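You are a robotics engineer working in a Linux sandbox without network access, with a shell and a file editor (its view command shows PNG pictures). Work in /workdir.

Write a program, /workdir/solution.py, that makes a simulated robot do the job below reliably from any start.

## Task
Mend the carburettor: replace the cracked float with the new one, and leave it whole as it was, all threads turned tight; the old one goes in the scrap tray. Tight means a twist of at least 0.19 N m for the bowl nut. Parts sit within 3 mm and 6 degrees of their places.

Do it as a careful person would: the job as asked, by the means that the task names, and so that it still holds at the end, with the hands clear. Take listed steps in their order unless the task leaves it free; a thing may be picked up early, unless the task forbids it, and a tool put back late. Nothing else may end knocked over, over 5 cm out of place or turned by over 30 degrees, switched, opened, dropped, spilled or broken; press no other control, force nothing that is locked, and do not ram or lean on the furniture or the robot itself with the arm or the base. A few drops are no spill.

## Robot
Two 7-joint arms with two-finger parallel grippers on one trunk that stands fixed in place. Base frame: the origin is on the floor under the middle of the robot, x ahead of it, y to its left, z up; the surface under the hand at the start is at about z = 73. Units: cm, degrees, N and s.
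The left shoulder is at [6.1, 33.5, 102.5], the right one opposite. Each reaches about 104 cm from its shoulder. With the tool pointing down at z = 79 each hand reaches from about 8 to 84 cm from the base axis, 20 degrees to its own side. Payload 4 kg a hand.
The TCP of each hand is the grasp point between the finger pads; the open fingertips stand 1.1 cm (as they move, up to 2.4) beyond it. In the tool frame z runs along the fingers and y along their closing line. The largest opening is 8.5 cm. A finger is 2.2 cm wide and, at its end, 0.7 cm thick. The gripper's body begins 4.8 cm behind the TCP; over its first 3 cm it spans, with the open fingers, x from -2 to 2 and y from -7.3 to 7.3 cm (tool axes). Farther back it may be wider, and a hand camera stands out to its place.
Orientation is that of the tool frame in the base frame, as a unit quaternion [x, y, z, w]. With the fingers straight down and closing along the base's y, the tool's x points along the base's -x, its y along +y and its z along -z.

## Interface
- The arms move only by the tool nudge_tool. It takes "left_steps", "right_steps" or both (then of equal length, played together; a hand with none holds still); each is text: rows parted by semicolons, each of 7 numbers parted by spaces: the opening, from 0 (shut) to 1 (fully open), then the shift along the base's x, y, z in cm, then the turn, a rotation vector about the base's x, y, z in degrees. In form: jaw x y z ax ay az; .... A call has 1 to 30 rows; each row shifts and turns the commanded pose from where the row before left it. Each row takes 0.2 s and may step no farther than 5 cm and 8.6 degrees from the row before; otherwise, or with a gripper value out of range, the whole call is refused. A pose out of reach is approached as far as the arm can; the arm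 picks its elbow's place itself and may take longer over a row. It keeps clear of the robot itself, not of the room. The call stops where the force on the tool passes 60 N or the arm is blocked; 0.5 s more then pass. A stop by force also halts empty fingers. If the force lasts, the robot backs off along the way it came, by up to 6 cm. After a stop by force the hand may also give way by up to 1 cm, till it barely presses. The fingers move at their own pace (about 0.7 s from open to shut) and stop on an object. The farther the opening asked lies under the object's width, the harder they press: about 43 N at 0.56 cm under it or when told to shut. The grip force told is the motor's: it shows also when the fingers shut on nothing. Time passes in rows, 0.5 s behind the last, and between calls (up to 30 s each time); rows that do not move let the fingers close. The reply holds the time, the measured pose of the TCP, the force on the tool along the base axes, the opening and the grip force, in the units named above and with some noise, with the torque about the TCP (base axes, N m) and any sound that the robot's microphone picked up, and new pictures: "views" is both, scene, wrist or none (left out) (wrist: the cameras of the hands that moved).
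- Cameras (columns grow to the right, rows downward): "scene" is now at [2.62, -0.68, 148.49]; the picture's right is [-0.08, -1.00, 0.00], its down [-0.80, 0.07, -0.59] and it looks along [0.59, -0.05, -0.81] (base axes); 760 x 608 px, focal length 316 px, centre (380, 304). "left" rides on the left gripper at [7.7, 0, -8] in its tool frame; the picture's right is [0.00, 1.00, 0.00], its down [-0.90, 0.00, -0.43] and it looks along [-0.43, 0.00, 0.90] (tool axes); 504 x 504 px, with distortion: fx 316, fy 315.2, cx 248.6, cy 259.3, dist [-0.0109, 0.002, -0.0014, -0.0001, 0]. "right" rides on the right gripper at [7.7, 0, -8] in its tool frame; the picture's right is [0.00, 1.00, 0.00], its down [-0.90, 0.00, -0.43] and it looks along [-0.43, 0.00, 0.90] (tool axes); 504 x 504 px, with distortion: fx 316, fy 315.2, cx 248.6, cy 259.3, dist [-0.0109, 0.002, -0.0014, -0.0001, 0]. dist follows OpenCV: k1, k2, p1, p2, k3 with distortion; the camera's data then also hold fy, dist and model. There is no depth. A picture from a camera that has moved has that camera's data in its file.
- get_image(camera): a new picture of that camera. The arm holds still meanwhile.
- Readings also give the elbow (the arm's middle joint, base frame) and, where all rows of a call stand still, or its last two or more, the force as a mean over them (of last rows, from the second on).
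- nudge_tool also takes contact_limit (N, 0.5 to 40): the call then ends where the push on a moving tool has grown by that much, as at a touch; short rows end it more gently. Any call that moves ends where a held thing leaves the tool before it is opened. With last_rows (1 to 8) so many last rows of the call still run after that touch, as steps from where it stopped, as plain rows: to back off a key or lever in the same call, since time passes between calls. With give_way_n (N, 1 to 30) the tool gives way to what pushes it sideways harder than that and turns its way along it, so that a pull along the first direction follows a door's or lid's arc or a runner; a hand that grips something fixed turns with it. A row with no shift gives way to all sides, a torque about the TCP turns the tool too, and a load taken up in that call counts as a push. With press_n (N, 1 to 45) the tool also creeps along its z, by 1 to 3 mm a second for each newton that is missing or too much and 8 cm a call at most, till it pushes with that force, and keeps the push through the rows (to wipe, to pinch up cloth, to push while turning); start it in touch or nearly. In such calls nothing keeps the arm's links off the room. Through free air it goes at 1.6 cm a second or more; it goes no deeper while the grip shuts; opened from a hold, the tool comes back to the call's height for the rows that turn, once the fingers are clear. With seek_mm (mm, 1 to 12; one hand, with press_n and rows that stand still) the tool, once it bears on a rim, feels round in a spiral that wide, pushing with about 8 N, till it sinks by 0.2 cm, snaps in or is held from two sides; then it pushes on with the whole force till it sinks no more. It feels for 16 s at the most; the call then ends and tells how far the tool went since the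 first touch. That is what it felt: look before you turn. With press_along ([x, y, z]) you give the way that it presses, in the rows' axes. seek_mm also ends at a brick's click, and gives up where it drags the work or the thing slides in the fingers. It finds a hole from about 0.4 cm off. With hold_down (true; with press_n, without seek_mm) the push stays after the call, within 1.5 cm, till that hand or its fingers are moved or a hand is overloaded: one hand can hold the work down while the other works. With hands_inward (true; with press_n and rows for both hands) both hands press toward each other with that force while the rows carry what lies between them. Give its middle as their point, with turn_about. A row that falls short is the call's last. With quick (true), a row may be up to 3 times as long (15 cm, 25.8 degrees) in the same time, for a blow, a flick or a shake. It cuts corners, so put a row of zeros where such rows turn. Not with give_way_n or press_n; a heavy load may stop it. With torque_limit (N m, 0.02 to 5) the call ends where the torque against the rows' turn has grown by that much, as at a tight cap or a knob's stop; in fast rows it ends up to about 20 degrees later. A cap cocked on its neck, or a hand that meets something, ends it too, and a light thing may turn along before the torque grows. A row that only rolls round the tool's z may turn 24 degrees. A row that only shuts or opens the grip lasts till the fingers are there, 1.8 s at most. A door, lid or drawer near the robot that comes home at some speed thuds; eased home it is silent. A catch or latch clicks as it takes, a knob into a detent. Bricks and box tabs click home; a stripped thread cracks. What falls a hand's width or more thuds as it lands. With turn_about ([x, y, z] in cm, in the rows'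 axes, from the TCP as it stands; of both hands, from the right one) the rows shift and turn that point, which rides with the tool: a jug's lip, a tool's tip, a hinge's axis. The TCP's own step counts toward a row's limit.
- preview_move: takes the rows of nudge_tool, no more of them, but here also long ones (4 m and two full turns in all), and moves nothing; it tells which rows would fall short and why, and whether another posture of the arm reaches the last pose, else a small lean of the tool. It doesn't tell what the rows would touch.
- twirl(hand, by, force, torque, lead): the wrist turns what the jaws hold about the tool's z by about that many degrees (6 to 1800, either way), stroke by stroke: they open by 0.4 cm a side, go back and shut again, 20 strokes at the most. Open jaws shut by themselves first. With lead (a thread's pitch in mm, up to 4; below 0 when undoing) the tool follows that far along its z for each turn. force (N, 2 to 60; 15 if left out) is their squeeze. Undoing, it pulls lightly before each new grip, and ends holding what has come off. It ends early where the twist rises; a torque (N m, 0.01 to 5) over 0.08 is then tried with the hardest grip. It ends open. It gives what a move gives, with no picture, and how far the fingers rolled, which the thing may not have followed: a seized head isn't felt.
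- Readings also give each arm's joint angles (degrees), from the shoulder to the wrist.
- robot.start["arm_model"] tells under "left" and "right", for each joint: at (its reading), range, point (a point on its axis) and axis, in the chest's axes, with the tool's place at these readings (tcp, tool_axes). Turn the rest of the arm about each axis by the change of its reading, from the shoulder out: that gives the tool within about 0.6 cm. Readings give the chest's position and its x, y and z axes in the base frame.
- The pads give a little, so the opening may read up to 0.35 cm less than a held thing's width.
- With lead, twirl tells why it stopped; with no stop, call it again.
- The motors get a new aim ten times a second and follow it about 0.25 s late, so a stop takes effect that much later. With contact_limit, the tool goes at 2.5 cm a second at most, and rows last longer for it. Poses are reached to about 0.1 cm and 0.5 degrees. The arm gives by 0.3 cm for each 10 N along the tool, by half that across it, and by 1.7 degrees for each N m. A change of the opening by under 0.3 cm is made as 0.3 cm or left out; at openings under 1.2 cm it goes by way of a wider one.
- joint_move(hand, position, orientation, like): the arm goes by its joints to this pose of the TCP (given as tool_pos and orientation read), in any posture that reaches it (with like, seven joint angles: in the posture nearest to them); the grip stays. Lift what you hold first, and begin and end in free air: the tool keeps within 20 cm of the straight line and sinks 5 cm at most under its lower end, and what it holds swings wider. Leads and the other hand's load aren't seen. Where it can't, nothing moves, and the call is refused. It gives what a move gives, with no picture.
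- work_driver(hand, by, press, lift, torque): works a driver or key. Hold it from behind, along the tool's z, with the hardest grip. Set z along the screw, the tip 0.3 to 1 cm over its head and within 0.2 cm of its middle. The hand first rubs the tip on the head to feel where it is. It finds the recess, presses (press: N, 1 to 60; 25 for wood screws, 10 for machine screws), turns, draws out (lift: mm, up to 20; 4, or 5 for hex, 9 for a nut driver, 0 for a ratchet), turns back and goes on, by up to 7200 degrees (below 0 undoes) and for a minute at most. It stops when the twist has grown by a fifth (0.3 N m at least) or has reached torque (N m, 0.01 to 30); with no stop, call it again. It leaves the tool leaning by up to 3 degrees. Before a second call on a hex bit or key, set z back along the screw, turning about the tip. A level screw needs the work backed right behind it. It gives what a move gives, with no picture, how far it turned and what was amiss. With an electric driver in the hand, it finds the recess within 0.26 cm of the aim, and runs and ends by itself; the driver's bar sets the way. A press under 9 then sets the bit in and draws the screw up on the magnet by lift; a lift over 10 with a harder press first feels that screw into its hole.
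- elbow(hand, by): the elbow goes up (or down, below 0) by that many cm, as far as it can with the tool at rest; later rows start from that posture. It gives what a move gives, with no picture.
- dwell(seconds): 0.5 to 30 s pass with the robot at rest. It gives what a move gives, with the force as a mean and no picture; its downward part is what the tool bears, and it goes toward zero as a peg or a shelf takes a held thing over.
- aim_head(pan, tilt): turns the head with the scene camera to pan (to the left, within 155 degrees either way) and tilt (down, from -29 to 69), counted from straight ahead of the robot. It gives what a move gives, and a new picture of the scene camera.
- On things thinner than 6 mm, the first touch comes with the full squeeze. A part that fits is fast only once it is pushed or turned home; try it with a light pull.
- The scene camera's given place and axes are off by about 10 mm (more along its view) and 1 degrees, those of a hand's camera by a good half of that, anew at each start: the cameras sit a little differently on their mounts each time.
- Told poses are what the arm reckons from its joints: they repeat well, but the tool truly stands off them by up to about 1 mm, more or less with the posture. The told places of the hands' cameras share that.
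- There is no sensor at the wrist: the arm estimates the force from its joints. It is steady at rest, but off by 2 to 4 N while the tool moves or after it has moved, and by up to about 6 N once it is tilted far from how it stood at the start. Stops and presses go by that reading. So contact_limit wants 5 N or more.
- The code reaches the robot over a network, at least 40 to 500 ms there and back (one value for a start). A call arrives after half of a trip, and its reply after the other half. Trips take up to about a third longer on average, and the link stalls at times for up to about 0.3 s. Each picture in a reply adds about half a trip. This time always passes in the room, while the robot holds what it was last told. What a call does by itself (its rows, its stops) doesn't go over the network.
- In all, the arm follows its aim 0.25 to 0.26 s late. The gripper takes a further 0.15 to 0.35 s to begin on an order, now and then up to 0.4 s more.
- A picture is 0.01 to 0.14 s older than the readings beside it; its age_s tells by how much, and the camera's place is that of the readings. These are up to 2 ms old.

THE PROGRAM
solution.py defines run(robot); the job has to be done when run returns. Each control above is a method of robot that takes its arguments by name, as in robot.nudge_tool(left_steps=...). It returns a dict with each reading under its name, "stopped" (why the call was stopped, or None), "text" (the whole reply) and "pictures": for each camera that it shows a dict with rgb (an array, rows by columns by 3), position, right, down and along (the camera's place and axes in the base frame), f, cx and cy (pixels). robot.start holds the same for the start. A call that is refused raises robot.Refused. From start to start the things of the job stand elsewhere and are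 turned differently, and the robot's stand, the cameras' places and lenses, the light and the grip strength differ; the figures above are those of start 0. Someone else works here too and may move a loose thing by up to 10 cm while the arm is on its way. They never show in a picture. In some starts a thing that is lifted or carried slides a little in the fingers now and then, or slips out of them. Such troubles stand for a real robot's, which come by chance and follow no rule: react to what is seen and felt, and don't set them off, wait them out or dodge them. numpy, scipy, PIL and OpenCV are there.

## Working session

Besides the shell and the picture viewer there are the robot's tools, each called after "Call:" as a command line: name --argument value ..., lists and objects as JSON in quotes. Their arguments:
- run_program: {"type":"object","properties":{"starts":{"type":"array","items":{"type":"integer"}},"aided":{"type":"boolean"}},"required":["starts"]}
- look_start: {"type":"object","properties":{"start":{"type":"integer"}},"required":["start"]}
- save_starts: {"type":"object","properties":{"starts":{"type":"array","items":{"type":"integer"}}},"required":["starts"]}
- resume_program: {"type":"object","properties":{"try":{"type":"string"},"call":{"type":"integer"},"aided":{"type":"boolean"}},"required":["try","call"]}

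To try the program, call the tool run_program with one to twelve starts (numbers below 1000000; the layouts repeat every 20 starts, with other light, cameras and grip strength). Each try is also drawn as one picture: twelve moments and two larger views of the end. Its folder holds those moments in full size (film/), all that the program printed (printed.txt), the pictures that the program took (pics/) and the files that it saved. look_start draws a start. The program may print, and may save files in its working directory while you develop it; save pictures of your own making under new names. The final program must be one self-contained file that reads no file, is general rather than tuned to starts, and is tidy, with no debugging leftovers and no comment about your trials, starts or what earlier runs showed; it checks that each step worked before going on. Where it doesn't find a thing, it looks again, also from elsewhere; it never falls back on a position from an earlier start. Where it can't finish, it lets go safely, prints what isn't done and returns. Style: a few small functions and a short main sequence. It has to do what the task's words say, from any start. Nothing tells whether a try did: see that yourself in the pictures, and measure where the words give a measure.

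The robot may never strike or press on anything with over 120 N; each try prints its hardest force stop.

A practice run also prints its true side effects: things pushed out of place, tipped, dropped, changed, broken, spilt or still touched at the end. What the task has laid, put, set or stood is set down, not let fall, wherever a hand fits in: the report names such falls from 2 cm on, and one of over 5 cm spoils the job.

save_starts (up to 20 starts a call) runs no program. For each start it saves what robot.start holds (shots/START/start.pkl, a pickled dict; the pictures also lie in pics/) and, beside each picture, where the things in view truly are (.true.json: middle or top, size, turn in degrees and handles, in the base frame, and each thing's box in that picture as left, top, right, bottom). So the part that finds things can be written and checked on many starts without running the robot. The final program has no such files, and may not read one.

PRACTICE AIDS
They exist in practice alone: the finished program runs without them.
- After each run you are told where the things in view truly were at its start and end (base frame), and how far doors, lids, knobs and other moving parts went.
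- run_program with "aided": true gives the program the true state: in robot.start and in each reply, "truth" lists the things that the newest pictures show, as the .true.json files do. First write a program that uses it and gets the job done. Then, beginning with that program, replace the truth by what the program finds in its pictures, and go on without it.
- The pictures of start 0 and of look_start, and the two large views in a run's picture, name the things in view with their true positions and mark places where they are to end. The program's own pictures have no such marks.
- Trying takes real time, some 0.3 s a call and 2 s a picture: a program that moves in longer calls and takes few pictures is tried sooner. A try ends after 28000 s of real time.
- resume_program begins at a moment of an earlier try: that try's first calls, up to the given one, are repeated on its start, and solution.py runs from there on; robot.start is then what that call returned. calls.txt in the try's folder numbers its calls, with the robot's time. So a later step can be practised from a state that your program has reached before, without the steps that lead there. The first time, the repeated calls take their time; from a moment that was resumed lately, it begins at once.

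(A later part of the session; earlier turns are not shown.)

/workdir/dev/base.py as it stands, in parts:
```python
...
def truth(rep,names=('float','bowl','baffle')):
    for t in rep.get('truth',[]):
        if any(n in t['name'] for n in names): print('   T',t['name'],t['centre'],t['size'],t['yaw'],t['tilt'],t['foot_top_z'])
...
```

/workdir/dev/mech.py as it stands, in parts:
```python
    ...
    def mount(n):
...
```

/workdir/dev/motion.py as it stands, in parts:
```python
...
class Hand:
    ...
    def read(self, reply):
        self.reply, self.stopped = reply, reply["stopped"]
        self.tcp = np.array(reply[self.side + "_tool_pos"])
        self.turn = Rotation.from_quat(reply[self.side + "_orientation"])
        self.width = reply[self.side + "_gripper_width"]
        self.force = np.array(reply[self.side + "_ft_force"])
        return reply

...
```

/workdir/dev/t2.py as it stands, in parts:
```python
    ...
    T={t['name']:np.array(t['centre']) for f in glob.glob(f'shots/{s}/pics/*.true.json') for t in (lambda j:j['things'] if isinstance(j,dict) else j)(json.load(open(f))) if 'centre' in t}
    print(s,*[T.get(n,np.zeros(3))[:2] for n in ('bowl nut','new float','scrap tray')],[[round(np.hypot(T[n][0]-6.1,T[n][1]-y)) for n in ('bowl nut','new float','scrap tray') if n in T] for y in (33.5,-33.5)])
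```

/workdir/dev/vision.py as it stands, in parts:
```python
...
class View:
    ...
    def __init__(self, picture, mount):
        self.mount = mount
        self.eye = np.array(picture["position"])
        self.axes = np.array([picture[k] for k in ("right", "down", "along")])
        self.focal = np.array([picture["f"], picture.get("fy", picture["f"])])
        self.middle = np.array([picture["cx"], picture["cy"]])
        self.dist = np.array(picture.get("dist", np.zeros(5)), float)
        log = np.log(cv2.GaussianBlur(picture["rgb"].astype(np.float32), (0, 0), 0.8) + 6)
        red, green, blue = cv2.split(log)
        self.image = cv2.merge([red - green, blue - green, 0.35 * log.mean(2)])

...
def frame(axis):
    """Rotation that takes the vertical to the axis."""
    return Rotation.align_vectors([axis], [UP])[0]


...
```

View /tmp/m.png

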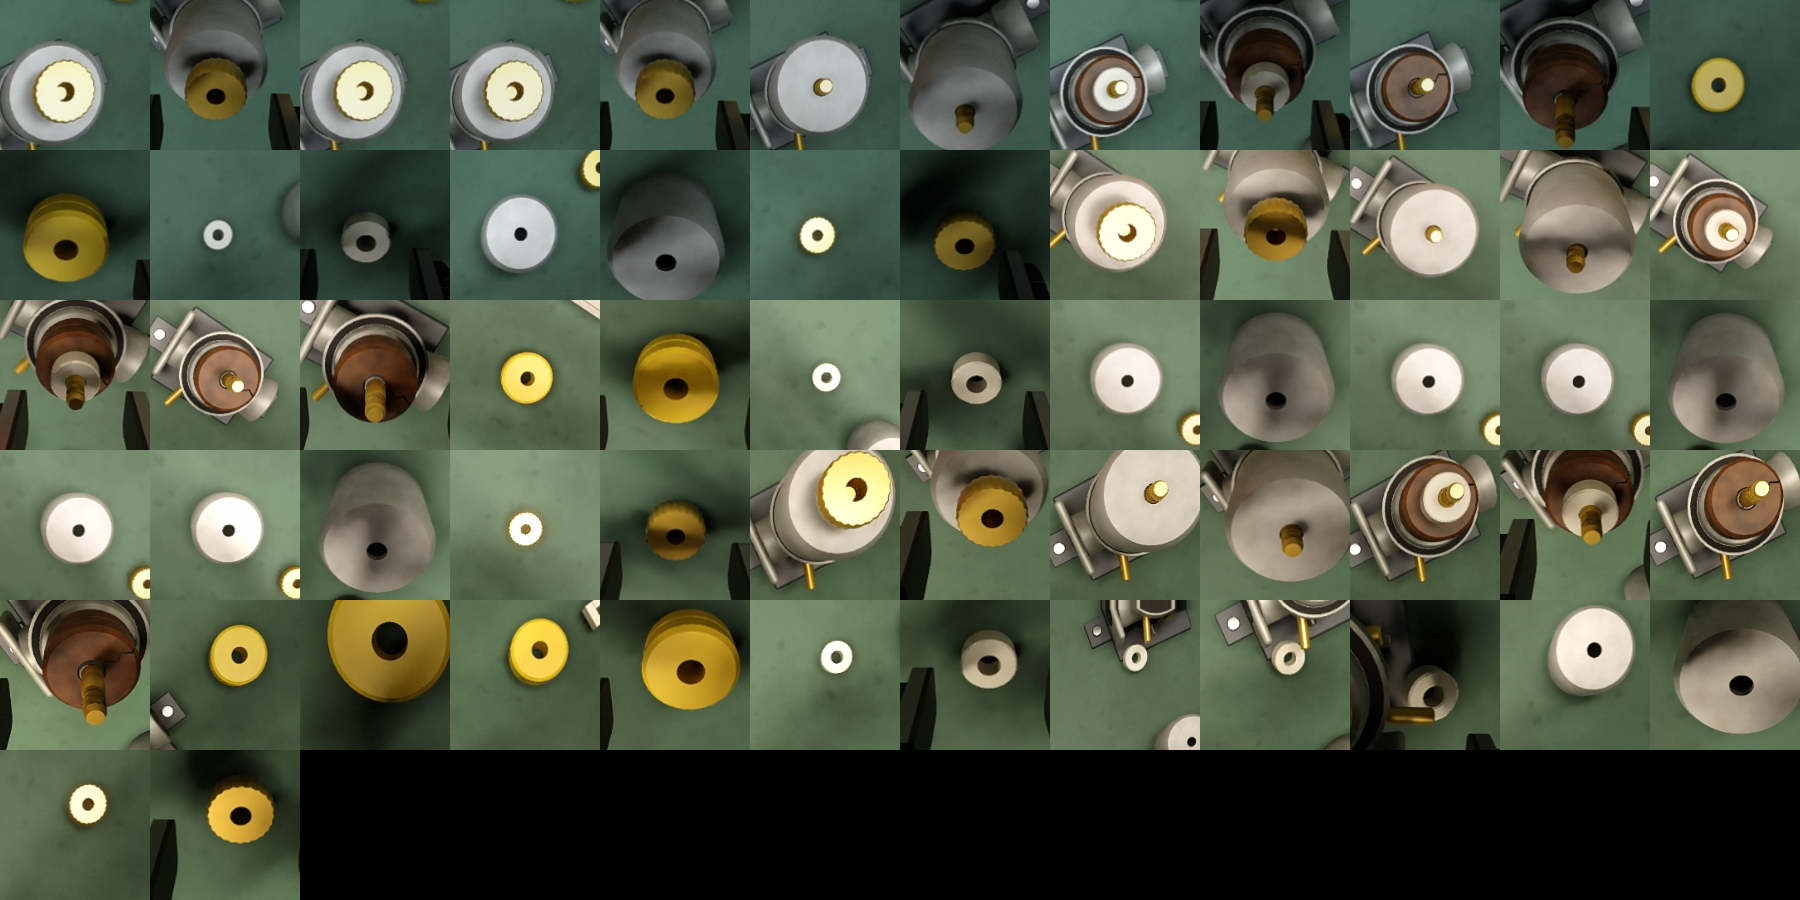

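```bash
cd /workdir; mkdir -p dev/old; cp dev/motion.py dev/vision.py dev/old/; cat > dev/p0_head.py <<'EOF'
"""Replace the carburettor's cracked float. Lengths are in cm, angles in degrees."""
from collections import namedtuple

import cv2
import numpy as np
from scipy.optimize import least_squares
from scipy.spatial.transform import Rotation

# outline: (radius, height) about the middle; seat: height of the middle over the bench when fitted;
# tint: lowest and highest (log red/green, log blue/green), counted from the bench's colour.
Part = namedtuple("Part", "name outline hole seat tint reversible")
RING = ((1.85, -1.05), (2.0, -0.85), (2.0, 0.85), (1.85, 1.05))
GREY = ((0.1, -0.12), (0.45, 0.32))
NUT = Part("bowl nut", ((0.9, -0.7), (1.37, -0.42), (1.37, 0.7)), 0.44, 10.6, ((0.1, -4), (0.95, -0.03)), False)
BOWL = Part("float bowl", ((2.7, -2.2), (2.7, 1.7), (2.38, 2.2)), 0.47, 7.7, GREY, False)
BAFFLE = Part("jet baffle", ((1.14, -0.5), (1.14, 0.5)), 0.48, 8.9, GREY, True)
OLD = Part("cracked float", RING, 0.58, 7.15, ((0.36, -0.7), (1.1, 0.15)), True)
NEW = Part("new float", RING, 0.58, 7.15, ((0.1, -4), (0.95, -0.2)), True)
BENCH_TINT = ((-0.13, -0.13), (0.11, 0.11))
TRAY_TINT = ((1.15, -0.7), (4, 0.9))

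STEM_TOP = 11.15    # over the bench
TRAY_FLOOR = 0.4
TRAY_RIM = 2.4
WIDEST = 8.5        # opening of the jaws
FINGER = 2.4        # from the TCP to the tips of shut fingers
CAMERA = np.array([7.7, 0.0, -8.0])
UP = np.array([0.0, 0.0, 1.0])
RANDOM = np.random.default_rng(0)

Place = namedtuple("Place", "centre axis score")


class Trouble(Exception):
    """The job cannot go on."""


class Retry(Exception):
    """This attempt at moving a part came to nothing."""


def unit(v):
    return v / (np.linalg.norm(v, axis=-1, keepdims=True) + 1e-9)


def apart(a, b):
    """Horizontal distance."""
    return np.linalg.norm((np.asarray(a)[..., :2] - np.asarray(b)[..., :2]), axis=-1)


def ring(radius, z=0.0, n=24):
    angle = np.arange(n) * 2 * np.pi / n
    return np.c_[radius * np.cos(angle), radius * np.sin(angle), np.full(n, z)]


def radius(part):
    return max(r for r, _ in part.outline)


def standing(part, axis=UP):
    """Height of the part's middle over its lowest point."""
    up = np.clip(np.asarray(axis)[..., 2], -1, 1)
    return np.max([r * np.sqrt(1 - up ** 2) - h * up for r, h in part.outline], axis=0)

EOF
cat > dev/p1_vision.py <<'EOF'

# ---------------------------------------------------------------- seeing

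def log_colour(rgb):
    log = np.log(cv2.GaussianBlur(rgb.astype(np.float32), (0, 0), 0.7) + 6)
    red, green, blue = cv2.split(log)
    return cv2.merge([red - green, blue - green, 0.35 * log.mean(2)])


def sample(image, pixels):
    flat = pixels.reshape(len(pixels), -1, 2).astype(np.float32)
    return cv2.remap(image, flat, None, cv2.INTER_LINEAR).reshape(pixels.shape[:-1] + image.shape[2:])


class View:
    """A hand camera's picture. All views of one camera share mount, its error as a turn and a shift."""

    def __init__(self, picture, mount, bench_colour):
        self.mount = mount
        self.eye = np.array(picture["position"])
        self.axes = np.array([picture[key] for key in ("right", "down", "along")])
        self.focal = np.array([picture["f"], picture.get("fy", picture["f"])])
        self.middle = np.array([picture["cx"], picture["cy"]])
        self.dist = np.array(picture.get("dist", np.zeros(5)), float)
        self.image = log_colour(picture["rgb"]) - bench_colour

    def mask(self, tint):
        return np.float32(((self.image[..., :2] > tint[0]) & (self.image[..., :2] < tint[1])).all(2))

    def project(self, points):
        turn = Rotation.from_rotvec(self.mount[:3]).as_matrix() @ self.axes
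        x, y, z = np.moveaxis((points - self.eye) @ turn.T + self.mount[3:], -1, 0)
        x, y = x / np.maximum(z, 0.5), y / np.maximum(z, 0.5)
        k1, k2, p1, p2, k3 = self.dist
        r = np.minimum(x * x + y * y, 3)
        gain = 1 + r * (k1 + r * (k2 + r * k3))
        bent = [x * gain + 2 * p1 * x * y + p2 * (r + 2 * x * x), y * gain + p1 * (r + 2 * y * y) + 2 * p2 * x * y]
        return np.stack(bent, -1) * self.focal + self.middle


def placed(points, centres, axes):
    """Points given in a part's own axes, for each of its poses."""
    side = unit(np.cross(axes, [0.62, 0.35, 0.7]))
    return centres[:, None] + points @ np.stack([side, np.cross(axes, side), axes], 1)


def silhouettes(view, part, centres, axes, n=40):
    """For each pose, n evenly spaced pixels round the part's silhouette."""
    shell = view.project(placed(np.vstack([ring(r, h, 30) for r, h in part.outline]), centres, axes))
    farthest = (shell @ ring(1, n=30)[np.arange(31) % 30, :2].T).argmax(1)
    corners = np.take_along_axis(shell, farthest[..., None], 1)
    way = np.cumsum(np.linalg.norm(np.diff(corners, axis=1, prepend=corners[:, :1]), axis=2) + 1e-4, 1)
    row = 2 * np.arange(len(centres))[:, None]
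    way, steps = (row + way / way[:, -1:]).ravel(), row + (np.arange(n) + 0.5) / n
    return np.stack([np.interp(steps, way, corners[..., k].ravel()) for k in (0, 1)], -1)


def rim(view, mask, loop, gap, inward):
    """How well closed loops of pixels follow an edge of the picture that has the part's colour on one side."""
    along = unit(np.roll(loop, -1, 1) - np.roll(loop, 1, 1))
    outward = along @ [[0, -1], [1, 0]]
    outward *= np.sign((outward * (loop - loop.mean(1, keepdims=True))).sum((1, 2)))[:, None, None]

    def change(step):
        return np.linalg.norm(sample(view.image, loop + step) - sample(view.image, loop - step), axis=2)

    edge = np.maximum(change(gap * outward) - 0.5 * change(gap * along), 0)
    return (sample(mask, loop - inward * (gap + 1) * outward) * edge / (edge + 0.06)).mean(1)


def agreement(view, mask, part, centres, axes, slack):
    """From 0 to 1, how well the view shows the part in each pose, give or take slack."""
    sight = view.eye - centres
    gap = np.maximum(1.2, slack * view.focal[0] / np.linalg.norm(sight, axis=1))[:, None, None]
    outline = silhouettes(view, part, centres, axes)
    middle = outline.mean(1, keepdims=True)
    filled = sample(mask, middle + 0.7 * (outline - middle)).mean(1)
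    facing = (unit(sight) * axes).sum(1)
    hole = placed(ring(part.hole, part.outline[-1][1], 12), centres, axes * np.sign(facing)[:, None])
    share = 0.25 * np.clip(3 * np.abs(facing) - 0.6, 0, 1) * ((facing > 0) | (part is not BOWL))
    edges = (1 - share) * rim(view, mask, outline, gap, 1) + share * rim(view, mask, view.project(hole), gap, -1)
    return edges * (0.5 + 0.5 * filled)


def match(views, part, centres, axes, slack, free=(1, 1, 1, 1)):
    """The pose that fits the views best, climbing from many guesses; free tells which of x, y, z and tilt may change."""
    masks = [view.mask(part.tint) for view in views]

    def score(centres, axes, slack):
        return np.mean([agreement(v, m, part, centres, axes, slack) for v, m in zip(views, masks)], 0)

    scores = score(centres, axes, slack)
    for slack, keep in zip(np.geomspace(slack, 0.03, 10), (96, 48, 32, 16, 12, 8, 6, 4, 2, 2)):
        best = np.argsort(-scores)[:keep]
        noise = slack * RANDOM.normal(size=(len(best), 1200 // keep, 6)) * RANDOM.random((1, 1200 // keep, 1))
        noise[:, 0] = 0
        centres = (centres[best, None] + 1.5 * noise[..., :3] * free[:3]).reshape(-1, 3)
        axes = unit(axes[best, None] + 2 * noise[..., 3:] * free[3] / radius(part)).reshape(-1, 3)
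        scores = score(centres, axes, slack)
        best = scores.reshape(len(best), -1).argmax(1) + np.arange(len(best)) * noise.shape[1]
        centres, axes, scores = centres[best], axes[best], scores[best]
    best = scores.argmax()
    return Place(centres[best], axes[best], scores[best])


def tinted(views, tint, points):
    """For each view and point, how much of the colour the view shows there."""
    return np.array([sample(view.mask(tint), view.project(points)) for view in views])


def guesses(views, part, spot, span, base, n=20000):
    """Poses within span of the spot in which the part could rest, on the bench or the carburettor, by its colour."""
    tilted = unit(RANDOM.normal(size=(n, 3)))
    kinds = np.stack([np.tile(UP, (n, 1)), np.tile(-UP, (n, 1)), unit(tilted * [1, 1, 0]), tilted])
    axes = kinds[RANDOM.choice(4, n, p=(0.4, 0.1, 0.25, 0.25)), np.arange(n)]
    centres = spot + RANDOM.uniform(-span, span, (n, 3))
    centres[:, 2] = base[2] + standing(part, axes) + RANDOM.uniform(0, 0.6, n)
    if apart(spot, base) < span + 2:
        centres[::3, :2] = base[:2] + RANDOM.normal(size=(len(centres[::3]), 2)) * RANDOM.uniform(0, 2, (len(centres[::3]), 1))
        centres[::3, 2] = base[2] + RANDOM.uniform(2, STEM_TOP + 2, len(centres[::3]))
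    body = np.vstack([ring(0.8 * r, h, 4) for r, h in (part.outline[0], part.outline[-1])])
    share = tinted(views, part.tint, placed(body, centres, axes)).mean((0, 2))
    best = np.argsort(-share - 0.2 * RANDOM.random(n))[:3000]
    return centres[best], axes[best]

EOF
cat > dev/show.py <<'EOF'
import pickle,glob,time,sys
np.set_printoptions(precision=2,suppress=True,linewidth=200)
PARTS={p.name:p for p in (NUT,BOWL,BAFFLE,OLD,NEW)}
def draw(v,rgb,part,pl,size=230,g=.7,zoom=1.0):
    c,a=pl.centre[None],pl.axis[None]; px=silhouettes(v,part,c,a)[0]
    f=np.sign((v.eye-c[0])@a[0]); hp=v.project(placed(ring(part.hole,part.outline[-1][1],12),c,a*f))[0]
    m=(px.max(0)+px.min(0))/2; r=max(max(np.ptp(px,axis=0))*.8,30)*zoom
    k=size/(2*r); M=np.array([[k,0,size/2-k*m[0]],[0,k,size/2-k*m[1]]])
    im=cv2.warpAffine(((rgb/255.)**g*255).astype('uint8'),M,(size,size),flags=cv2.INTER_CUBIC)
    for p in np.vstack([px,hp]): cv2.circle(im,tuple(np.round(M@[*p,1]).astype(int)),1,(255,0,255),-1)
    cv2.putText(im,'%s %.2f'%(part.name[:7],pl.score),(3,14),0,.45,(255,255,255),1)
    return im
def show(tiles,cols=8,f='/tmp/m.png'):
    tiles=tiles+[tiles[0]*0]*(-len(tiles)%cols)
    cv2.imwrite(f,np.vstack([np.hstack(tiles[i:i+cols]) for i in range(0,len(tiles),cols)])[...,::-1])
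EOF
cat > dev/t4.py <<'EOF'
for f in ('p0_head','p1_vision','show'): exec(open(f'dev/{f}.py').read())
tiles=[]
for d in ['019_start1','019_start3','019_start8','019_start5']:
    log=pickle.load(open('runs/'+d+'/log.pkl','rb')); ref=np.median(log_colour(log[1]['pic']['rgb']).reshape(-1,3),0)
    for l in log:
        if l['tag'].startswith('hover'):
            for t in l['truth']:
                if t['name'] in l['tag'] and 'centre' in t:
                    v=View(l['pic'],np.zeros(6),ref); p=PARTS[t['name']]; c=np.array(t['centre']); t0=time.time()
                    pl=match([v],p,c+RANDOM.uniform(-1.2,1.2,(300,3))*[1,1,0],np.tile(UP,(300,1)),.3,(1,1,.3,0))
                    tiles.append(draw(v,l['pic']['rgb'],p,pl))
print(time.time()-t0); show(tiles[:40])
EOF
python3 dev/t4.py
```

```text
0.40564680099487305
```

View /tmp/m.png

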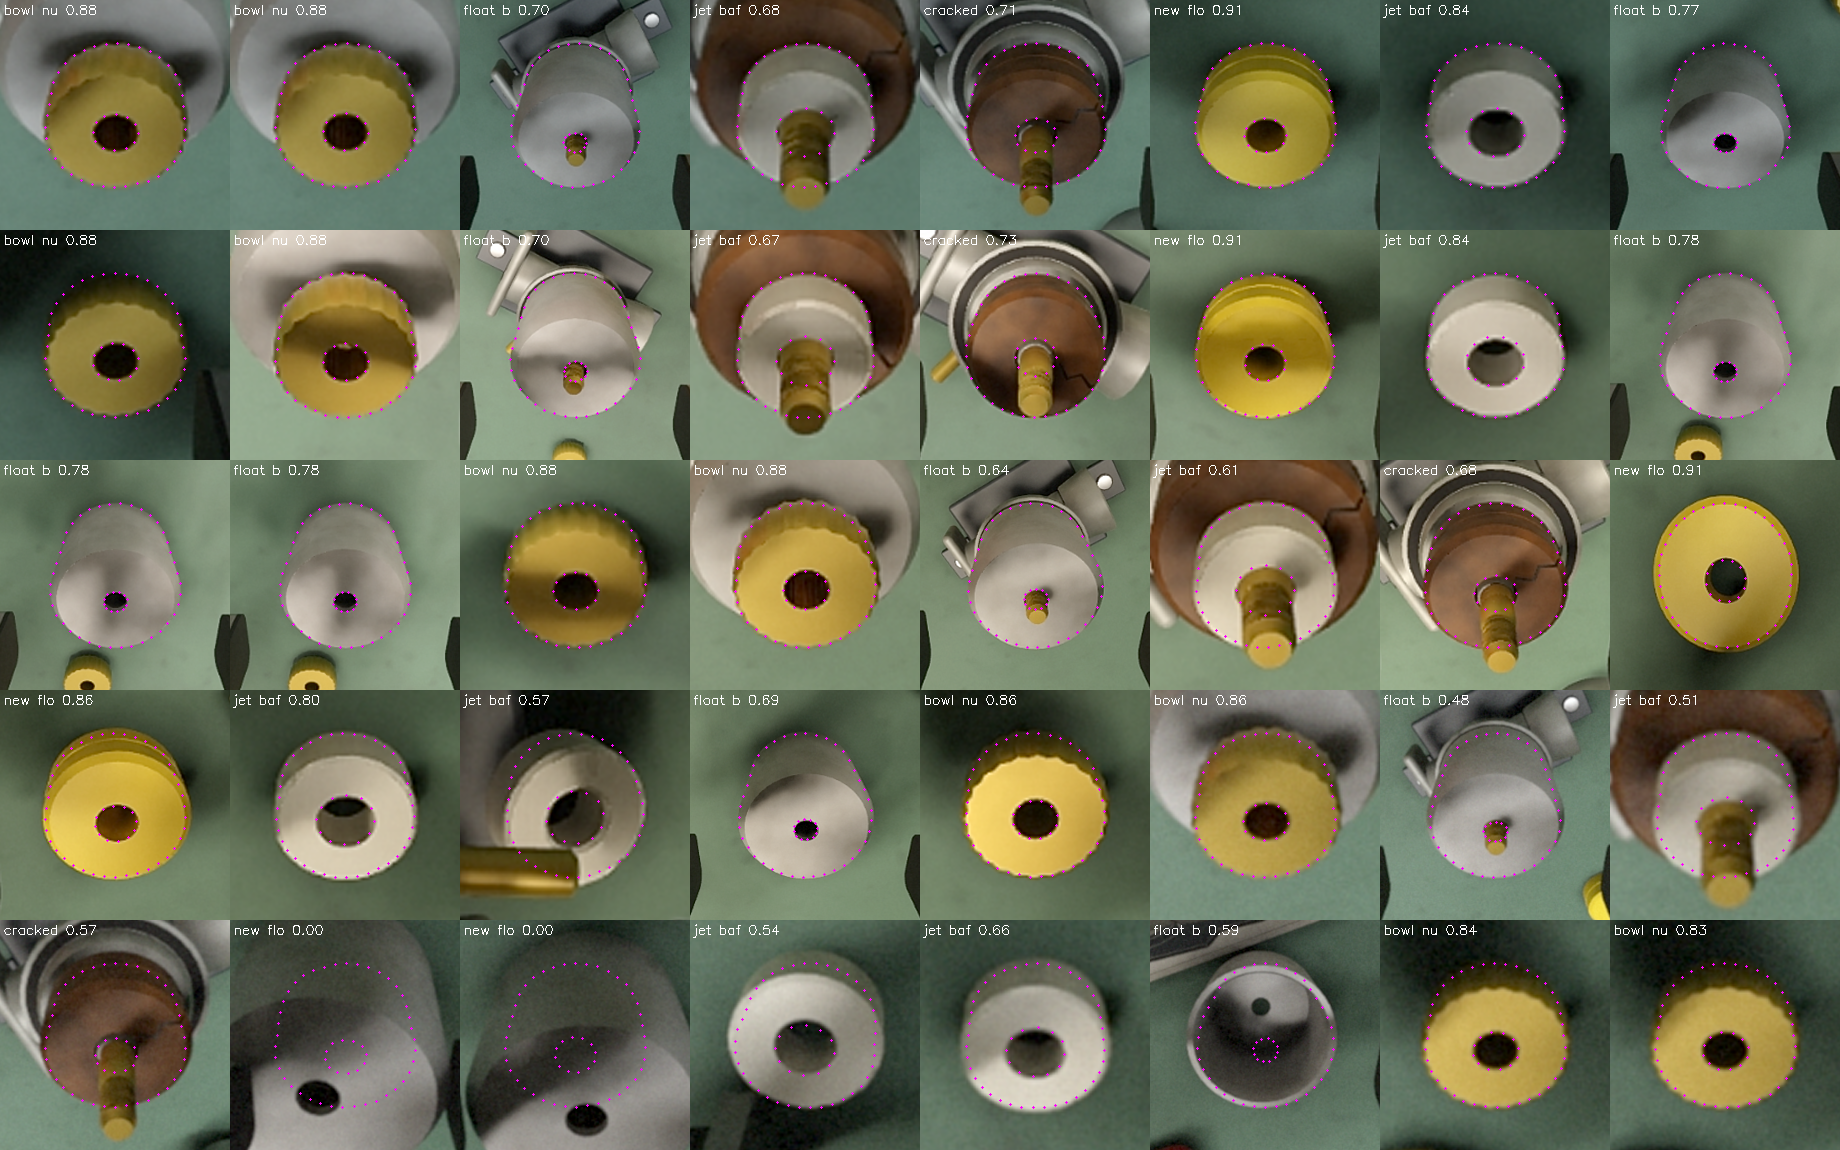

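```bash
cd /workdir; python3 - <<'EOF'
s=open('dev/p1_vision.py').read()
s=s.replace("""    hole = placed(ring(part.hole, part.outline[-1][1], 12), centres, axes * np.sign(facing)[:, None])
    share = 0.25 * np.clip(3 * np.abs(facing) - 0.6, 0, 1) * ((facing > 0) | (part is not BOWL))
""","""    end = axes if part is BOWL else axes * np.sign(facing)[:, None]
    hole = placed(ring(part.hole, part.outline[-1][1], 12), centres, end)
    share = 0.25 * np.clip(3 * np.abs(facing) - 0.6, 0, 1)
""")
i=s.index("def guesses")
s=s[:i]+'''def scattered(centre, spread, n):
    return centre + RANDOM.uniform(-1, 1, (n, 3)) * spread


def likeliest(views, part, centres, axes, n=3000):
    """Those of the poses where the views show most of the part's colour."""
    body = np.vstack([ring(0.75 * radius(part), h, 4) for _, h in (part.outline[0], part.outline[-1])])
    share = tinted(views, part.tint, placed(body, centres, axes)).mean((0, 2))
    best = np.argsort(-share - 0.2 * RANDOM.random(len(share)))[:n]
    return centres[best], axes[best]


def spot_nut(views, spot):
    """The nut on the whole carburettor, near the spot."""
    centres = scattered(spot + NUT.seat * UP, (16, 16, 2), 30000)
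    return match(views, NUT, *likeliest(views, NUT, centres, np.tile(UP, (len(centres), 1))), 0.5, (1, 1, 1, 0))


def spot_part(views, spot, part, base, n=30000):
    """The part near the spot, lying any way up on the bench or caught on the carburettor."""
    tilted = unit(RANDOM.normal(size=(n, 3)))
    kinds = np.stack([np.tile(UP, (n, 1)), np.tile(-UP, (n, 1)), unit(tilted * [1, 1, 0]), tilted])
    axes = kinds[RANDOM.choice(4, n, p=(0.4, 0.1, 0.25, 0.25)), np.arange(n)]
    centres = scattered(spot, 13, n)
    centres[:, 2] = base[2] + standing(part, axes) + RANDOM.uniform(0, 0.6, n)
    if apart(spot, base) < 8:
        centres[:n // 5] = scattered(base + 7.5 * UP, (4, 4, 6), n // 5)
        centres[:n // 50] = scattered(base + (part.seat + 1) * UP, (0.3, 0.3, 1.5), n // 50)
    return match(views, part, *likeliest(views, part, centres, axes), 0.4)


def spot_tray(views, spot):
    """The middle of the tray's floor; the score is 1 where all views show the whole tray."""
    cells = spot + np.dstack([*np.mgrid[-25:25:0.25, -25:25:0.25], np.full((200, 200), TRAY_RIM)])
    seen = 0
    for view in views:
        hull = np.zeros(view.image.shape[:2], np.uint8)
        blobs = cv2.findContours(np.uint8(view.mask(TRAY_TINT)), cv2.RETR_EXTERNAL, cv2.CHAIN_APPROX_SIMPLE)[0]
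        if blobs:
            cv2.fillConvexPoly(hull, cv2.convexHull(max(blobs, key=cv2.contourArea)), 1)
        seen = seen + sample(hull, view.project(cells))
    inside = cells[seen == seen.max()]
    score = min(len(inside) / 16 / TRAY_AREA, 1) * seen.max() / len(views)
    return Place(inside.mean(0) - (TRAY_RIM - TRAY_FLOOR) * UP, UP, score ** 2)

'''
open('dev/p1_vision.py','w').write(s)
s=open('dev/p0_head.py').read()
s=s.replace("TRAY_RIM = 2.4\n","TRAY_RIM = 2.4\nTRAY_AREA = 95\n").replace("RANDOM = np","LEANS = np.arange(-55, 36, 5)\nRANDOM = np")
s=s.replace('Place = namedtuple("Place", "centre axis score")','''Place = namedtuple("Place", "centre axis score")
# offset: the part's middle in the tool frame; upright: the lean of the hand at which the part stands upright.
Grip = namedtuple("Grip", "yaw lean offset upright")''')
open('dev/p0_head.py','w').write(s)
EOF
cat > dev/p2_hand.py <<'EOF'

# ---------------------------------------------------------------- moving

def attitude(yaw, lean):
    """Fingers down, leaning toward the yaw; the camera is on the side away from it."""
    return Rotation.from_euler("ZY", np.stack([yaw, 180 - np.asarray(lean)], -1), degrees=True)


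class Hand:
    """One arm. A pose is x, y, z of the TCP, yaw and lean."""

    def __init__(self, robot, side):
        self.robot, self.side = robot, side
        self.sign = 1 if side == "left" else -1
        self.shoulder = np.array([6.1, 33.5 * self.sign, 102.5])
        self.opening, self.held_width = WIDEST, 0
        self.mount, self.bench_colour = np.zeros(6), None
        self.read(robot.start)

    def read(self, reply):
        self.stopped = reply["stopped"] or ""
        self.tcp = np.array(reply[self.side + "_tool_pos"])
        self.turn = Rotation.from_quat(reply[self.side + "_orientation"])
        self.width = reply[self.side + "_gripper_width"]
        x, y, z = self.turn.as_matrix().T
        self.yaw, self.lean = np.degrees([np.arctan2(-y[0], y[1]), np.arctan2(-x[2], -z[2])])
        if self.held_width and (self.width < self.held_width - 0.6 or "left the tool" in self.stopped):
            self.held_width = 0
            raise Retry("it slipped out of the fingers")

    def play(self, rows, **options):
        """Rows of shift and turn, at the present opening."""
        text = "; ".join(" ".join(f"{v:.4f}" for v in (self.opening / WIDEST, *row)) for row in rows)
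        self.read(self.robot.nudge_tool(**{self.side + "_steps": text}, **options))

    def bearing(self, point):
        return np.degrees(np.arctan2(point[1] - self.shoulder[1], point[0] - self.shoulder[0]))

    def yaw_for(self, point, twist):
        """The wrist's range is a twist of about 20 to 300 from the arm's own direction."""
        return self.bearing(point) + self.sign * twist

    def unwound(self, point, yaw, lean):
        twist = (self.sign * (yaw - self.bearing(point)) + 20) % 360 - 20
        return np.array([*point, self.yaw_for(point, twist), lean])

    def move(self, point, yaw=None, lean=None, step=3.0, **options):
        """Go straight there; tell whether the hand arrived."""
        start = self.unwound(self.tcp, self.yaw, self.lean)
        goal = self.unwound(point, self.yaw if yaw is None else yaw, self.lean if lean is None else lean)
        n = int(max(np.linalg.norm((goal - start)[:3]) / step, np.hypot(*(goal - start)[3:]) / 7.5)) + 1
        path = np.linspace(start, goal, n + 1)
        turns = Rotation.concatenate([self.turn, attitude(path[1:, 3], path[1:, 4])])
        rows = np.c_[np.diff(path[:, :3], axis=0), (turns[1:] * turns[:-1].inv()).as_rotvec(degrees=True)]
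        for first in range(0, n, 30):
            self.play(rows[first:first + 30], **options)
            if self.stopped:
                return False
        return np.linalg.norm(self.tcp - point) < 0.3 and (turns[-1] * self.turn.inv()).magnitude() < 0.04

    def travel(self, point, yaw, lean, height):
        """Up to the height and across to over the point."""
        if self.tcp[2] < height - 0.5:
            self.move([*self.tcp[:2], height])
        return self.move([*point[:2], height], yaw, lean)

    def lower(self, z, step=0.15):
        """Down to z or to a touch."""
        self.move([*self.tcp[:2], z], step=step, contact_limit=6)

    def jaws(self, opening):
        self.opening, self.held_width = min(opening, WIDEST), 0
        self.play(np.zeros((2, 6)))

    def roll(self, angle):
        n = int(abs(angle) / 18) + 1
        self.play([[0, 0, 0, 0, 0, angle / n]] * n)

    def is_fast(self):
        """Whether the gripped thing withstands a light pull."""
        before = self.tcp[2]
        self.play([[0, 0, 0.15, 0, 0, 0], [0] * 6, [0] * 6])
        risen = self.tcp[2] - before
        self.play([[0, 0, -0.15, 0, 0, 0]])
        return risen < 0.08

    def overreach(self, points, turns):
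        """How far the wrist would have to go beyond its room."""
        wrists = points - 31 * turns.apply(UP)
        return np.maximum(np.linalg.norm(wrists - self.shoulder, axis=-1) - REACH, 0) + np.maximum(22 - wrists[..., 0], 0)

    def within_reach(self, point):
        """The nearest point at that height which the hand reaches pointing down."""
        most = np.sqrt(REACH ** 2 - (point[2] + 31 - self.shoulder[2]) ** 2)
        return point - max(apart(point, self.shoulder) - most, 0) * unit((point - self.shoulder) * [1, 1, 0])

    def view(self):
        picture = self.robot.get_image(camera=self.side)["pictures"][self.side]
        if self.bench_colour is None:
            self.bench_colour = np.median(log_colour(picture["rgb"])[50:320, 100:400], (0, 1))
        return View(picture, self.mount, self.bench_colour)

    def look(self, spot, height, twists=(50, 170, 290)):
        """Views of the spot from several sides, with the TCP at that height."""
        self.jaws(WIDEST)
        views = []
        for twist in sorted(twists, reverse=self.sign * (self.yaw - self.bearing(self.tcp)) % 360 > 180):
            yaw = self.yaw_for(spot, twist)
            point = self.within_reach(np.array([*spot[:2], height]) + attitude(yaw, 0).apply([2, 0, 0]))
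            self.travel(point, yaw, 0, height)
            views.append(self.view())
        return views

    def park(self):
        point = [32, 45 * self.sign, 108]
        self.move(point, self.yaw_for(point, 40), 0)

EOF
sed -i 's/^FINGER = 2.4 .*/&\nREACH = 70.5        # from the shoulder to the wrist/' dev/p0_head.py
cat > dev/p3_job.py <<'EOF'

# ---------------------------------------------------------------- planning grips

def hand_points(opening):
    """Points on the fingers, the gripper's body and its camera, in the tool frame."""
    half = opening / 2
    quarter = [(1.1, half + 0.5, 2), (1.1, half + 0.9, 0.3), (1.2, half + 1.8, -2), (2, 6.5, -4.8), (2, 1.5, -4.8), (4, 3, -9)]
    body = [(i * x, j * y, z) for x, y, z in quarter for i in (-1, 1) for j in (-1, 1)]
    return np.vstack([body, CAMERA + ring(2.4, 1.5, 4), CAMERA + ring(2.4, -1.5, 4)])


def crowding(views, base, tcps, turns, opening):
    """For each pose of the hand, how much of it is in the bench, the carburettor or room not seen to be empty."""
    points = tcps[:, None] + hand_points(opening) @ turns.inv().as_matrix()
    height = points[..., 2] - base[2]
    on_stem = (apart(tcps, base) < 3) & (tcps[:, 2] > base[2] + 7)
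    top = np.where(on_stem, 5.6, STEM_TOP + 0.5)[:, None]
    inside = np.clip(np.minimum(3.4 - apart(points, base), top - height), 0, None) + np.clip(-height, 0, None)
    unseen = (1 - tinted(views, BENCH_TINT, points).max(0)) * (height < 12) * ~on_stem[:, None]
    return (10 * inside + unseen).sum(1)


def attitudes(hand, point, leans):
    """All yaws with these leans, and a small cost for the less handy ones."""
    twists, leans = (a.ravel() for a in np.meshgrid(np.arange(30, 300, 10), leans))
    return hand.yaw_for(point, twists), leans, np.abs(twists - 180) / 200


def grip_offset(part, axis, leans):
    """Where in the tool frame the part's middle should be, for the fingers to stay clear of what it rests on."""
    sin, cos = np.sin(np.radians(leans)), np.cos(np.radians(leans))
    overlap = np.minimum((standing(part, axis) - 0.12 - (1.1 - np.abs(sin)) * np.abs(sin)) / cos, 0.7)
    return np.c_[sin, 0 * sin, np.interp(2 * radius(part), (2.8, 4, 5.4), (2.37, 2.25, 2.02)) - overlap]


def plan_grip(hand, base, views, part, place, daring):
    """The best grip across the part's round side; daring lets other grips have a turn."""
    yaws, leans, cost = attitudes(hand, place.centre, LEANS)
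    turns, offsets = attitude(yaws, leans), grip_offset(part, place.axis, leans)
    tcps, axes = place.centre - turns.apply(offsets), turns.inv().apply(place.axis)
    uprights = np.degrees(np.arctan2(-axes[:, 0], -axes[:, 2]))
    if part.reversible:
        uprights = (uprights + 90) % 180 - 90
    cost += np.abs(leans) / 8 + np.abs(uprights - uprights.clip(LEANS[0], LEANS[-1])) / 4 + 80 * axes[:, 1] ** 2
    for back in (0, HOVER):
        cost += crowding(views, base, tcps - back * turns.apply(UP), turns, 2 * radius(part) + 1.6)
    cost += 20 * hand.overreach(np.c_[tcps[:, :2], np.full(len(tcps), base[2] + CLEAR)], turns)
    best = np.argmin(cost + daring * RANDOM.random(len(cost)))
    return Grip(yaws[best], leans[best], offsets[best], uprights[best])


def plan_release(hand, base, views, part, grip, centre, play):
    """The hand's pose with the part at the centre, as near upright as may be, give or take play."""
    leans = np.clip(grip.upright + np.arange(-play, play + 1, 5), LEANS[0], LEANS[-1])
    yaws, leans, cost = attitudes(hand, centre, leans)
    turns = attitude(yaws, leans)
    tcps = centre - turns.apply(grip.offset)
    cost += np.abs(leans - grip.upright) + crowding(views, base, tcps + UP * 0.5, turns, 2 * radius(part) + 1)
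    cost += 20 * hand.overreach(np.c_[tcps[:, :2], np.full(len(tcps), base[2] + CLEAR)], turns)
    best = np.argmin(cost)
    return tcps[best], yaws[best], leans[best]


# ---------------------------------------------------------------- the job

def search(hand, name, spots, height, judge):
    """Look at the spots in turn till judge is sure; give its best place and the views of it."""
    best = (Place(None, None, 0), None)
    for spot in spots:
        for _ in range(2):
            views = hand.look(spot, height)
            place = judge(views, spot)
            if place.score > best[0].score:
                best = place, views
            if place.score < FAINT or apart(place.centre, spot) < 5:
                break
            spot = np.array([*place.centre[:2], spot[2]])
        if best[0].score > SURE:
            break
    if best[0].score < LIKELY:
        raise Trouble(f"the {name} was not found")
    return best


def round_about(middle, first):
    """The first spot, then a grid of spots round the middle, the nearest ones first."""
    grid = [middle + (x, y, 0) for x in (-17, 0, 15) for y in (-16, 0, 16)]
    return [np.array([*first[:2], middle[2]])] + sorted(grid, key=lambda spot: apart(spot, first))


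def find_carburettor(hand):
    """Roughly where its stem meets the bench, and the views that show it."""
    ahead = np.array([58.0, 0.0, 73.0])
    place, _ = search(hand, "carburettor", round_about(ahead, ahead), ahead[2] + 30, spot_nut)
    return place.centre - NUT.seat * UP


class Job:
    def __init__(self, hand, base):
        self.hand, self.base = hand, base
        self.seen = {}

    def over(self, height):
        return self.base + height * UP

    def to_stem(self, height, opening, twist=180):
        """Fingers down on the stem's axis with the TCP at that height over the bench."""
        hand = self.hand
        hand.jaws(opening)
        if apart(hand.tcp, self.base) > 1:
            hand.travel(self.base, hand.yaw_for(self.base, twist), 0, self.base[2] + CLEAR)
        if not any(hand.move(self.over(height), hand.yaw_for(self.base, twist), 0, step=1.5) for _ in range(2)):
            raise Trouble("the hand cannot get at the stem")

    def feel_nut(self):
        """The height of the nut's top."""
        self.to_stem(CLEAR - 1, 0)
        self.hand.lower(self.base[2] + STEM_TOP, step=0.1)
        if not self.hand.stopped:
            raise Trouble("the nut was not felt")
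        top = self.hand.tcp[2] - FINGER
        self.hand.move(self.hand.tcp + 2 * UP)
        return top

    def measure(self):
        """Find the stem's axis, the bench's height and the camera's error from a touch and views of the nut."""
        hand = self.hand
        self.nut_top = self.feel_nut()
        self.base[2] = self.nut_top - standing(NUT) - NUT.seat
        views = hand.look(self.base, self.base[2] + CLEAR, (30, 120, 210, 300)) + hand.look(self.base + (-6, 0, 0), self.base[2] + 26)
        nut, upright = self.over(NUT.seat), np.tile(UP, (600, 1))
        for spread in (1.5, 0.2):
            places = [match([view], NUT, scattered(nut, (spread, spread, 0), 600), upright, spread / 4, (1, 1, spread > 1, 0)) for view in views]
            pixels = [view.project(place.centre) for view, place in zip(views, places)]

            def errors(x):
                hand.mount[:], nut[:2] = x[:6], x[6:]
                misses = [(view.project(nut) - p) * place.score for view, p, place in zip(views, pixels, places)]
                return np.r_[np.ravel(misses), x[:3] / 0.02, x[3:6] / 0.8]

            misses = errors(least_squares(errors, np.r_[hand.mount, nut[:2]], loss="soft_l1").x)
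        if np.median(np.abs(misses)) > 2 or np.median([place.score for place in places]) < SURE:
            raise Trouble("the nut's place could not be measured")
        self.base[:2] = nut[:2]
        self.seen = {part: self.base for part in (NUT, BOWL, BAFFLE, OLD, NEW, "tray")}

    def find(self, part):
        """The part's place, made exact where it is level on the bench or on its seat, and the views of it."""
        place, views = search(self.hand, part.name, round_about(self.base, self.seen[part]), self.base[2] + CLEAR,
                              lambda views, spot: spot_part(views, spot, part, self.base))
        centre, axis, score = place
        self.seen[part] = centre
        if part.reversible and axis[2] < 0:
            axis = -axis
        if axis[2] > 0.97:
            levels = self.base[2] + np.array([standing(part), part.seat])
            level = levels[np.abs(levels - centre[2]).argmin()]
            axis, centre = UP, np.array([*centre[:2], level if abs(level - centre[2]) < 0.3 else centre[2]])
        return Place(centre, axis, score), views

    def find_tray(self):
        place, views = search(self.hand, "scrap tray", round_about(self.base, self.seen["tray"]), self.base[2] + CLEAR, spot_tray)
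        self.seen["tray"] = place.centre
        return place.centre, views

    def find_room(self):
        """A clear spot of the bench in front of the carburettor."""
        for middle in ((-16, 0, 0), (-16, 12, 0), (-16, -12, 0)):
            views = self.hand.look(self.base + middle, self.base[2] + CLEAR)
            spots = scattered(self.base + middle, (8, 12, 0), 1500)
            patch = np.vstack([ring(r) for r in (0.7, 2, 3.2, 4.4, 5.6)])
            clear = tinted(views, BENCH_TINT, spots[:, None] + patch).max(0).min(1) > 0.5
            spots = spots[clear & (apart(spots, self.base) > 13)]
            if len(spots):
                return spots[np.argmin(apart(spots, self.base - (8, 0, 0)))], views
        raise Trouble("there is no clear spot on the bench")

    def take(self, part, place, grip):
        """Look once more from close by, then grip the part."""
        hand, turn, centre = self.hand, attitude(grip.yaw, grip.lean), place.centre
        hover = centre - turn.apply(grip.offset + HOVER * UP)
        hand.jaws(2 * radius(part) + 1.6)
        hand.travel(hover, grip.yaw, grip.lean, self.base[2] + CLEAR)
        if not hand.move(hover, grip.yaw, grip.lean, step=2):
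            raise Retry("the hand did not get over it")
        close = match([hand.view()], part, scattered(centre, (0.8, 0.8, 0), 300), np.tile(place.axis, (300, 1)), 0.2, (1, 1, 0, 0))
        if close.score > SURE:
            centre = close.centre
        elif apart(centre, self.base) > 8:
            raise Retry("it is no longer there")
        point = centre - turn.apply(grip.offset)
        hand.move(point - (HOVER - 1) * turn.apply(UP), grip.yaw, grip.lean)
        hand.move(point, grip.yaw, grip.lean, step=0.3, contact_limit=8)
        if np.linalg.norm(hand.tcp - point) > 0.5:
            raise Retry("something is in the fingers' way")
        hand.jaws(0)
        if abs(hand.width - 2 * radius(part)) > 0.45:
            raise Retry("the fingers did not close on it")
        hand.held_width = hand.width
        hand.move(hand.tcp - 1.5 * turn.apply(UP) * (apart(centre, self.base) > 2) + 0.5 * UP, step=0.7)

    def put(self, part, grip, goal, views):
        """Carry the held part over the goal for its middle and lower it; tell whether it got down."""
        hand, on_stem = self.hand, apart(goal, self.base) < 1
        point, yaw, lean = plan_release(hand, self.base, views, part, grip, goal, 0 if on_stem else 25)
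        hanging = np.linalg.norm(grip.offset) + np.hypot(radius(part), standing(part))
        if abs(grip.upright) < 1 and abs(grip.lean) < 1:
            hanging = max(grip.offset[2] + standing(part), FINGER)
        height = self.base[2] + STEM_TOP + 0.7 + hanging
        if not hand.travel(point, yaw, lean, height) and not hand.travel(point, yaw, lean, height):
            return False
        if not on_stem:
            hand.move(point + 5 * UP)
        hand.lower(point[2] - 0.6, step=0.15 if on_stem else 0.25)
        if on_stem and hand.tcp[2] > point[2] + 0.3:
            hand.play(np.zeros((2, 6)), press_n=8, seek_mm=4, press_along=[0, 0, -1])
        return hand.tcp[2] < point[2] + (0.55 if on_stem else 1.4)

    def let_go(self):
        hand = self.hand
        hand.jaws(max(hand.width, 2) + 1)
        hand.move([*hand.tcp[:2], max(hand.tcp[2], self.base[2] + CLEAR - 1)])

    def shift(self, part, place, views, target, daring):
        """One attempt to move the part to the target; from an awkward place it only goes to a clear spot.
        Tell whether it was set down at the target."""
        grip = plan_grip(self.hand, self.base, views, part, place, daring)
        handy = place.axis is UP and abs(grip.lean) <= 25 and not 0.5 < apart(place.centre, self.base) < 8
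        if handy and target == "stem":
            goal = self.over(part.seat + NUT_TRAVEL * (part is NUT))
        else:
            floor, views = self.find_tray() if handy and target == "tray" else self.find_room()
            goal = floor + standing(part) * UP
        try:
            self.take(part, place, grip)
            down = self.put(part, grip, goal, views)
            if not down:
                self.put(part, grip, place.centre, views)
        except Retry as reason:
            print(f"{part.name}: {reason}")
            down = False
        self.seen[part] = self.hand.tcp + self.hand.turn.apply(grip.offset)
        self.let_go()
        return down and (handy or target == "aside")

    def is_at(self, part, place, target):
        if target == "tray":
            floor, _ = self.find_tray()
            return apart(place.centre, floor) < 2.5 and place.centre[2] < floor[2] + standing(part) + 0.6
        seat = self.over(part.seat + NUT_TRAVEL * (part is NUT))
        return place.axis is UP and apart(place.centre, seat) < 0.4 and place.centre[2] < seat[2] + 0.45

    def bring(self, part, target):
        """Move the part "aside", onto the "stem" or into the "tray", and see that it is there."""
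        set_down = False
        for attempt in range(12):
            place, views = self.find(part)
            if set_down and self.is_at(part, place, target):
                return
            set_down = self.shift(part, place, views, target, attempt)
            if set_down and target == "aside":
                return
        raise Trouble(f"the {part.name} could not be brought to its place")

    def undo_nut(self):
        hand, loose = self.hand, 0
        for _ in range(24):
            self.to_stem(NUT.seat + 1.9, 4, 165 - 125 * hand.sign)
            hand.jaws(0)
            hand.roll(250)
            loose = 0 if hand.is_fast() else loose + 1
            hand.jaws(4)
            if loose == 2:
                return
            hand.roll(-250)
        raise Trouble("the nut does not come undone")

    def press_baffle(self):
        """Push the baffle home with the fingertips on both sides of the stem, and try it with a light pull."""
        hand, top = self.hand, BAFFLE.seat + standing(BAFFLE) + FINGER
        for extra in (0, 0.15, 0.25, 0.25):
            self.to_stem(top + 2.5, 1.4)
            hand.lower(self.base[2] + top - 0.5)
            hand.play(np.zeros((10, 6)), press_n=45)
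            hand.play([[0, 0, -extra / 2, 0, 0, 0]] * 2)
            hand.move(self.over(top + 1.5))
            self.to_stem(BAFFLE.seat + 2, 3.8)
            hand.jaws(0)
            fast = hand.width > radius(BAFFLE) and hand.is_fast()
            self.let_go()
            if fast:
                return
        raise Trouble("the baffle does not go home")

    def tighten_nut(self):
        """Run the nut down and turn it tight; tell whether it is tight and as low as it was."""
        hand = self.hand
        for _ in range(6):
            self.to_stem(NUT.seat + 2.2, 4, 165)
            hand.read(hand.robot.twirl(hand=hand.side, by=1080, force=30, lead=1, torque=TORQUE))
            if "torque asked for" in hand.stopped:
                self.let_go()
                if self.feel_nut() < self.nut_top + 0.1:
                    return True
        return False

    def fit_nut(self):
        for _ in range(3):
            self.bring(NUT, "stem")
            if self.tighten_nut():
                return
            self.undo_nut()
        raise Trouble("the nut does not turn tight")

    def mend(self):
        self.measure()
        self.undo_nut()
        for part in (NUT, BOWL, BAFFLE):
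            self.bring(part, "aside")
        self.bring(OLD, "tray")
        self.bring(NEW, "stem")
        self.bring(BAFFLE, "stem")
        self.press_baffle()
        self.bring(BOWL, "stem")
        self.fit_nut()


def run(robot):
    hand, other = Hand(robot, "left"), Hand(robot, "right")
    try:
        other.park()
        base = find_carburettor(hand)
        if base[1] < -2:
            hand.park()
            hand = other
            base = find_carburettor(hand)
        Job(hand, base).mend()
        print("The carburettor is mended.")
    except (Trouble, robot.Refused) as reason:
        print(f"Not done: {reason}.")
    hand.jaws(WIDEST)
    hand.move([*hand.tcp[:2], max(hand.tcp[2], 92)])
    hand.park()
EOF
python3 - <<'EOF'
s=open('/workdir/dev/p0_head.py').read()
s=s.replace("TRAY_FLOOR = 0.4\n","CLEAR = 17          # height of the TCP at which the empty hand passes over everything\nHOVER = 4.5         # from where the hand takes a last look to where it grips\nNUT_TRAVEL = 0.6    # from the start of the thread to the seat\nTORQUE = 0.35       # N m\nFAINT, LIKELY, SURE = 0.25, 0.35, 0.5    # scores of a match\nTRAY_FLOOR = 0.4\n")
open('/workdir/dev/p0_head.py','w').write(s)
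EOF
cat > dev/harness.py <<'EOF'


# ---- dev logging only
import pickle, time
np.set_printoptions(precision=2, suppress=True, linewidth=200)
LOG=[]; OUT=open('dev.txt','w'); NOW=[0]
def say(*a): print('%4.0f'%NOW[0],*a,file=OUT,flush=True)
_run=run
class Spy:
    def __init__(s,r): s.r=r; s.start=r.start; s.Refused=r.Refused; s.last=None
    def __getattr__(s,n):
        def f(**k):
            rep=getattr(s.r,n)(**k); NOW[0]=rep.get('t',NOW[0])
            if n=='get_image': s.last=rep
            else: s.rep=rep
            if rep.get('stopped') and 'contact' not in str(k): say('   stop',n,rep['stopped'][:110])
            if 'sound' in rep.get('text','') : say('   sound',[l for l in rep['text'].split('\n') if 'sound' in l])
            return rep
        return f
_view=Hand.view
def view(h):
    v=_view(h); r=h.robot.last; v.id=len(LOG); v.truth={t['name']:t for t in r.get('truth',[]) if 'centre' in t}
    LOG.append(dict(kind='view',pic=r['pictures'][h.side],mount=h.mount.copy(),ref=h.bench_colour,truth=v.truth)); return v
Hand.view=view
def true(views,name):
    return next((v.truth[name] for v in views[::-1] if name in v.truth),None)
def report(kind,views,name,pl,**k):
    t=true(views,name); LOG.append(dict(kind=kind,ids=[v.id for v in views],name=name,place=tuple(pl),truth=t,mount=views[0].mount.copy(),**k))
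    say(kind,len(LOG)-1,name,'%.2f'%pl.score,pl.centre,'tilt %.0f'%np.degrees(np.arccos(np.clip(pl.axis[2],-1,1))),*(('err',pl.centre-t['centre'],t['tilt']) if t else ('unseen',)))
_part,_tray,_nut,_match=spot_part,spot_tray,spot_nut,match
def spot_part(views,spot,part,base,**k): pl=_part(views,spot,part,base,**k); report('part',views,part.name,pl,spot=spot,base=base.copy()); return pl
def spot_tray(views,spot): pl=_tray(views,spot); report('tray',views,'scrap tray',pl,spot=spot); return pl
def spot_nut(views,spot): pl=_nut(views,spot); report('nut',views,'bowl nut',pl,spot=spot); return pl
def match(views,part,c,a,*k):
    pl=_match(views,part,c,a,*k)
    if len(c)==300: report('hover',views,part.name,pl)
    return pl
def traced(cls,name,after):
    f=getattr(cls,name)
    def g(s,*a,**k):
        r=f(s,*a,**k); after(s,r,*a); return r
    setattr(cls,name,g)
traced(Job,'measure',lambda s,r:(say('measure',s.hand.side,s.base,np.degrees(s.hand.mount[:3]),s.hand.mount[3:]),LOG.append(dict(kind='measure',base=s.base.copy()))))
traced(Job,'put',lambda s,r,part,grip,goal,views:say('put',part.name,r,'miss',s.hand.tcp+s.hand.turn.apply(grip.offset)-goal,'lean %.0f'%s.hand.lean))
traced(Job,'feel_nut',lambda s,r:say('nut top %.2f'%r))
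_fast=Hand.is_fast
def is_fast(h):
    z=h.tcp[2]; p=h.play; seen=[]
    def play(*a,**k): p(*a,**k); seen.append(h.tcp[2]-z)
    h.play=play; r=_fast(h); del h.play; say('   pull %.2f'%seen[0],h.width); return r
Hand.is_fast=is_fast
_grip=plan_grip
def plan_grip(h,base,views,part,place,daring):
    g=_grip(h,base,views,part,place,daring); say('grip twist %.0f lean %.0f up %.0f'%(h.sign*(g.yaw-h.bearing(place.centre)),g.lean,g.upright),g.offset); return g
_print=print
def print(*a,**k):
    if not k: say('PRINT',*a)
    _print(*a,**k)
def run(robot):
    try: (main if 'main' in globals() else _run)(Spy(robot))
    finally: pickle.dump(LOG,open('log.pkl','wb'))
EOF
cat > dev/build.sh <<'EOF'
#!/bin/bash
cd /workdir; cat dev/p0_head.py dev/p1_vision.py dev/p2_hand.py dev/p3_job.py "$@" > solution.py; python3 -m py_compile solution.py; rm -rf __pycache__; wc -l solution.py
EOF
chmod +x dev/build.sh; dev/build.sh dev/harness.py
```

```text
751 solution.py
```

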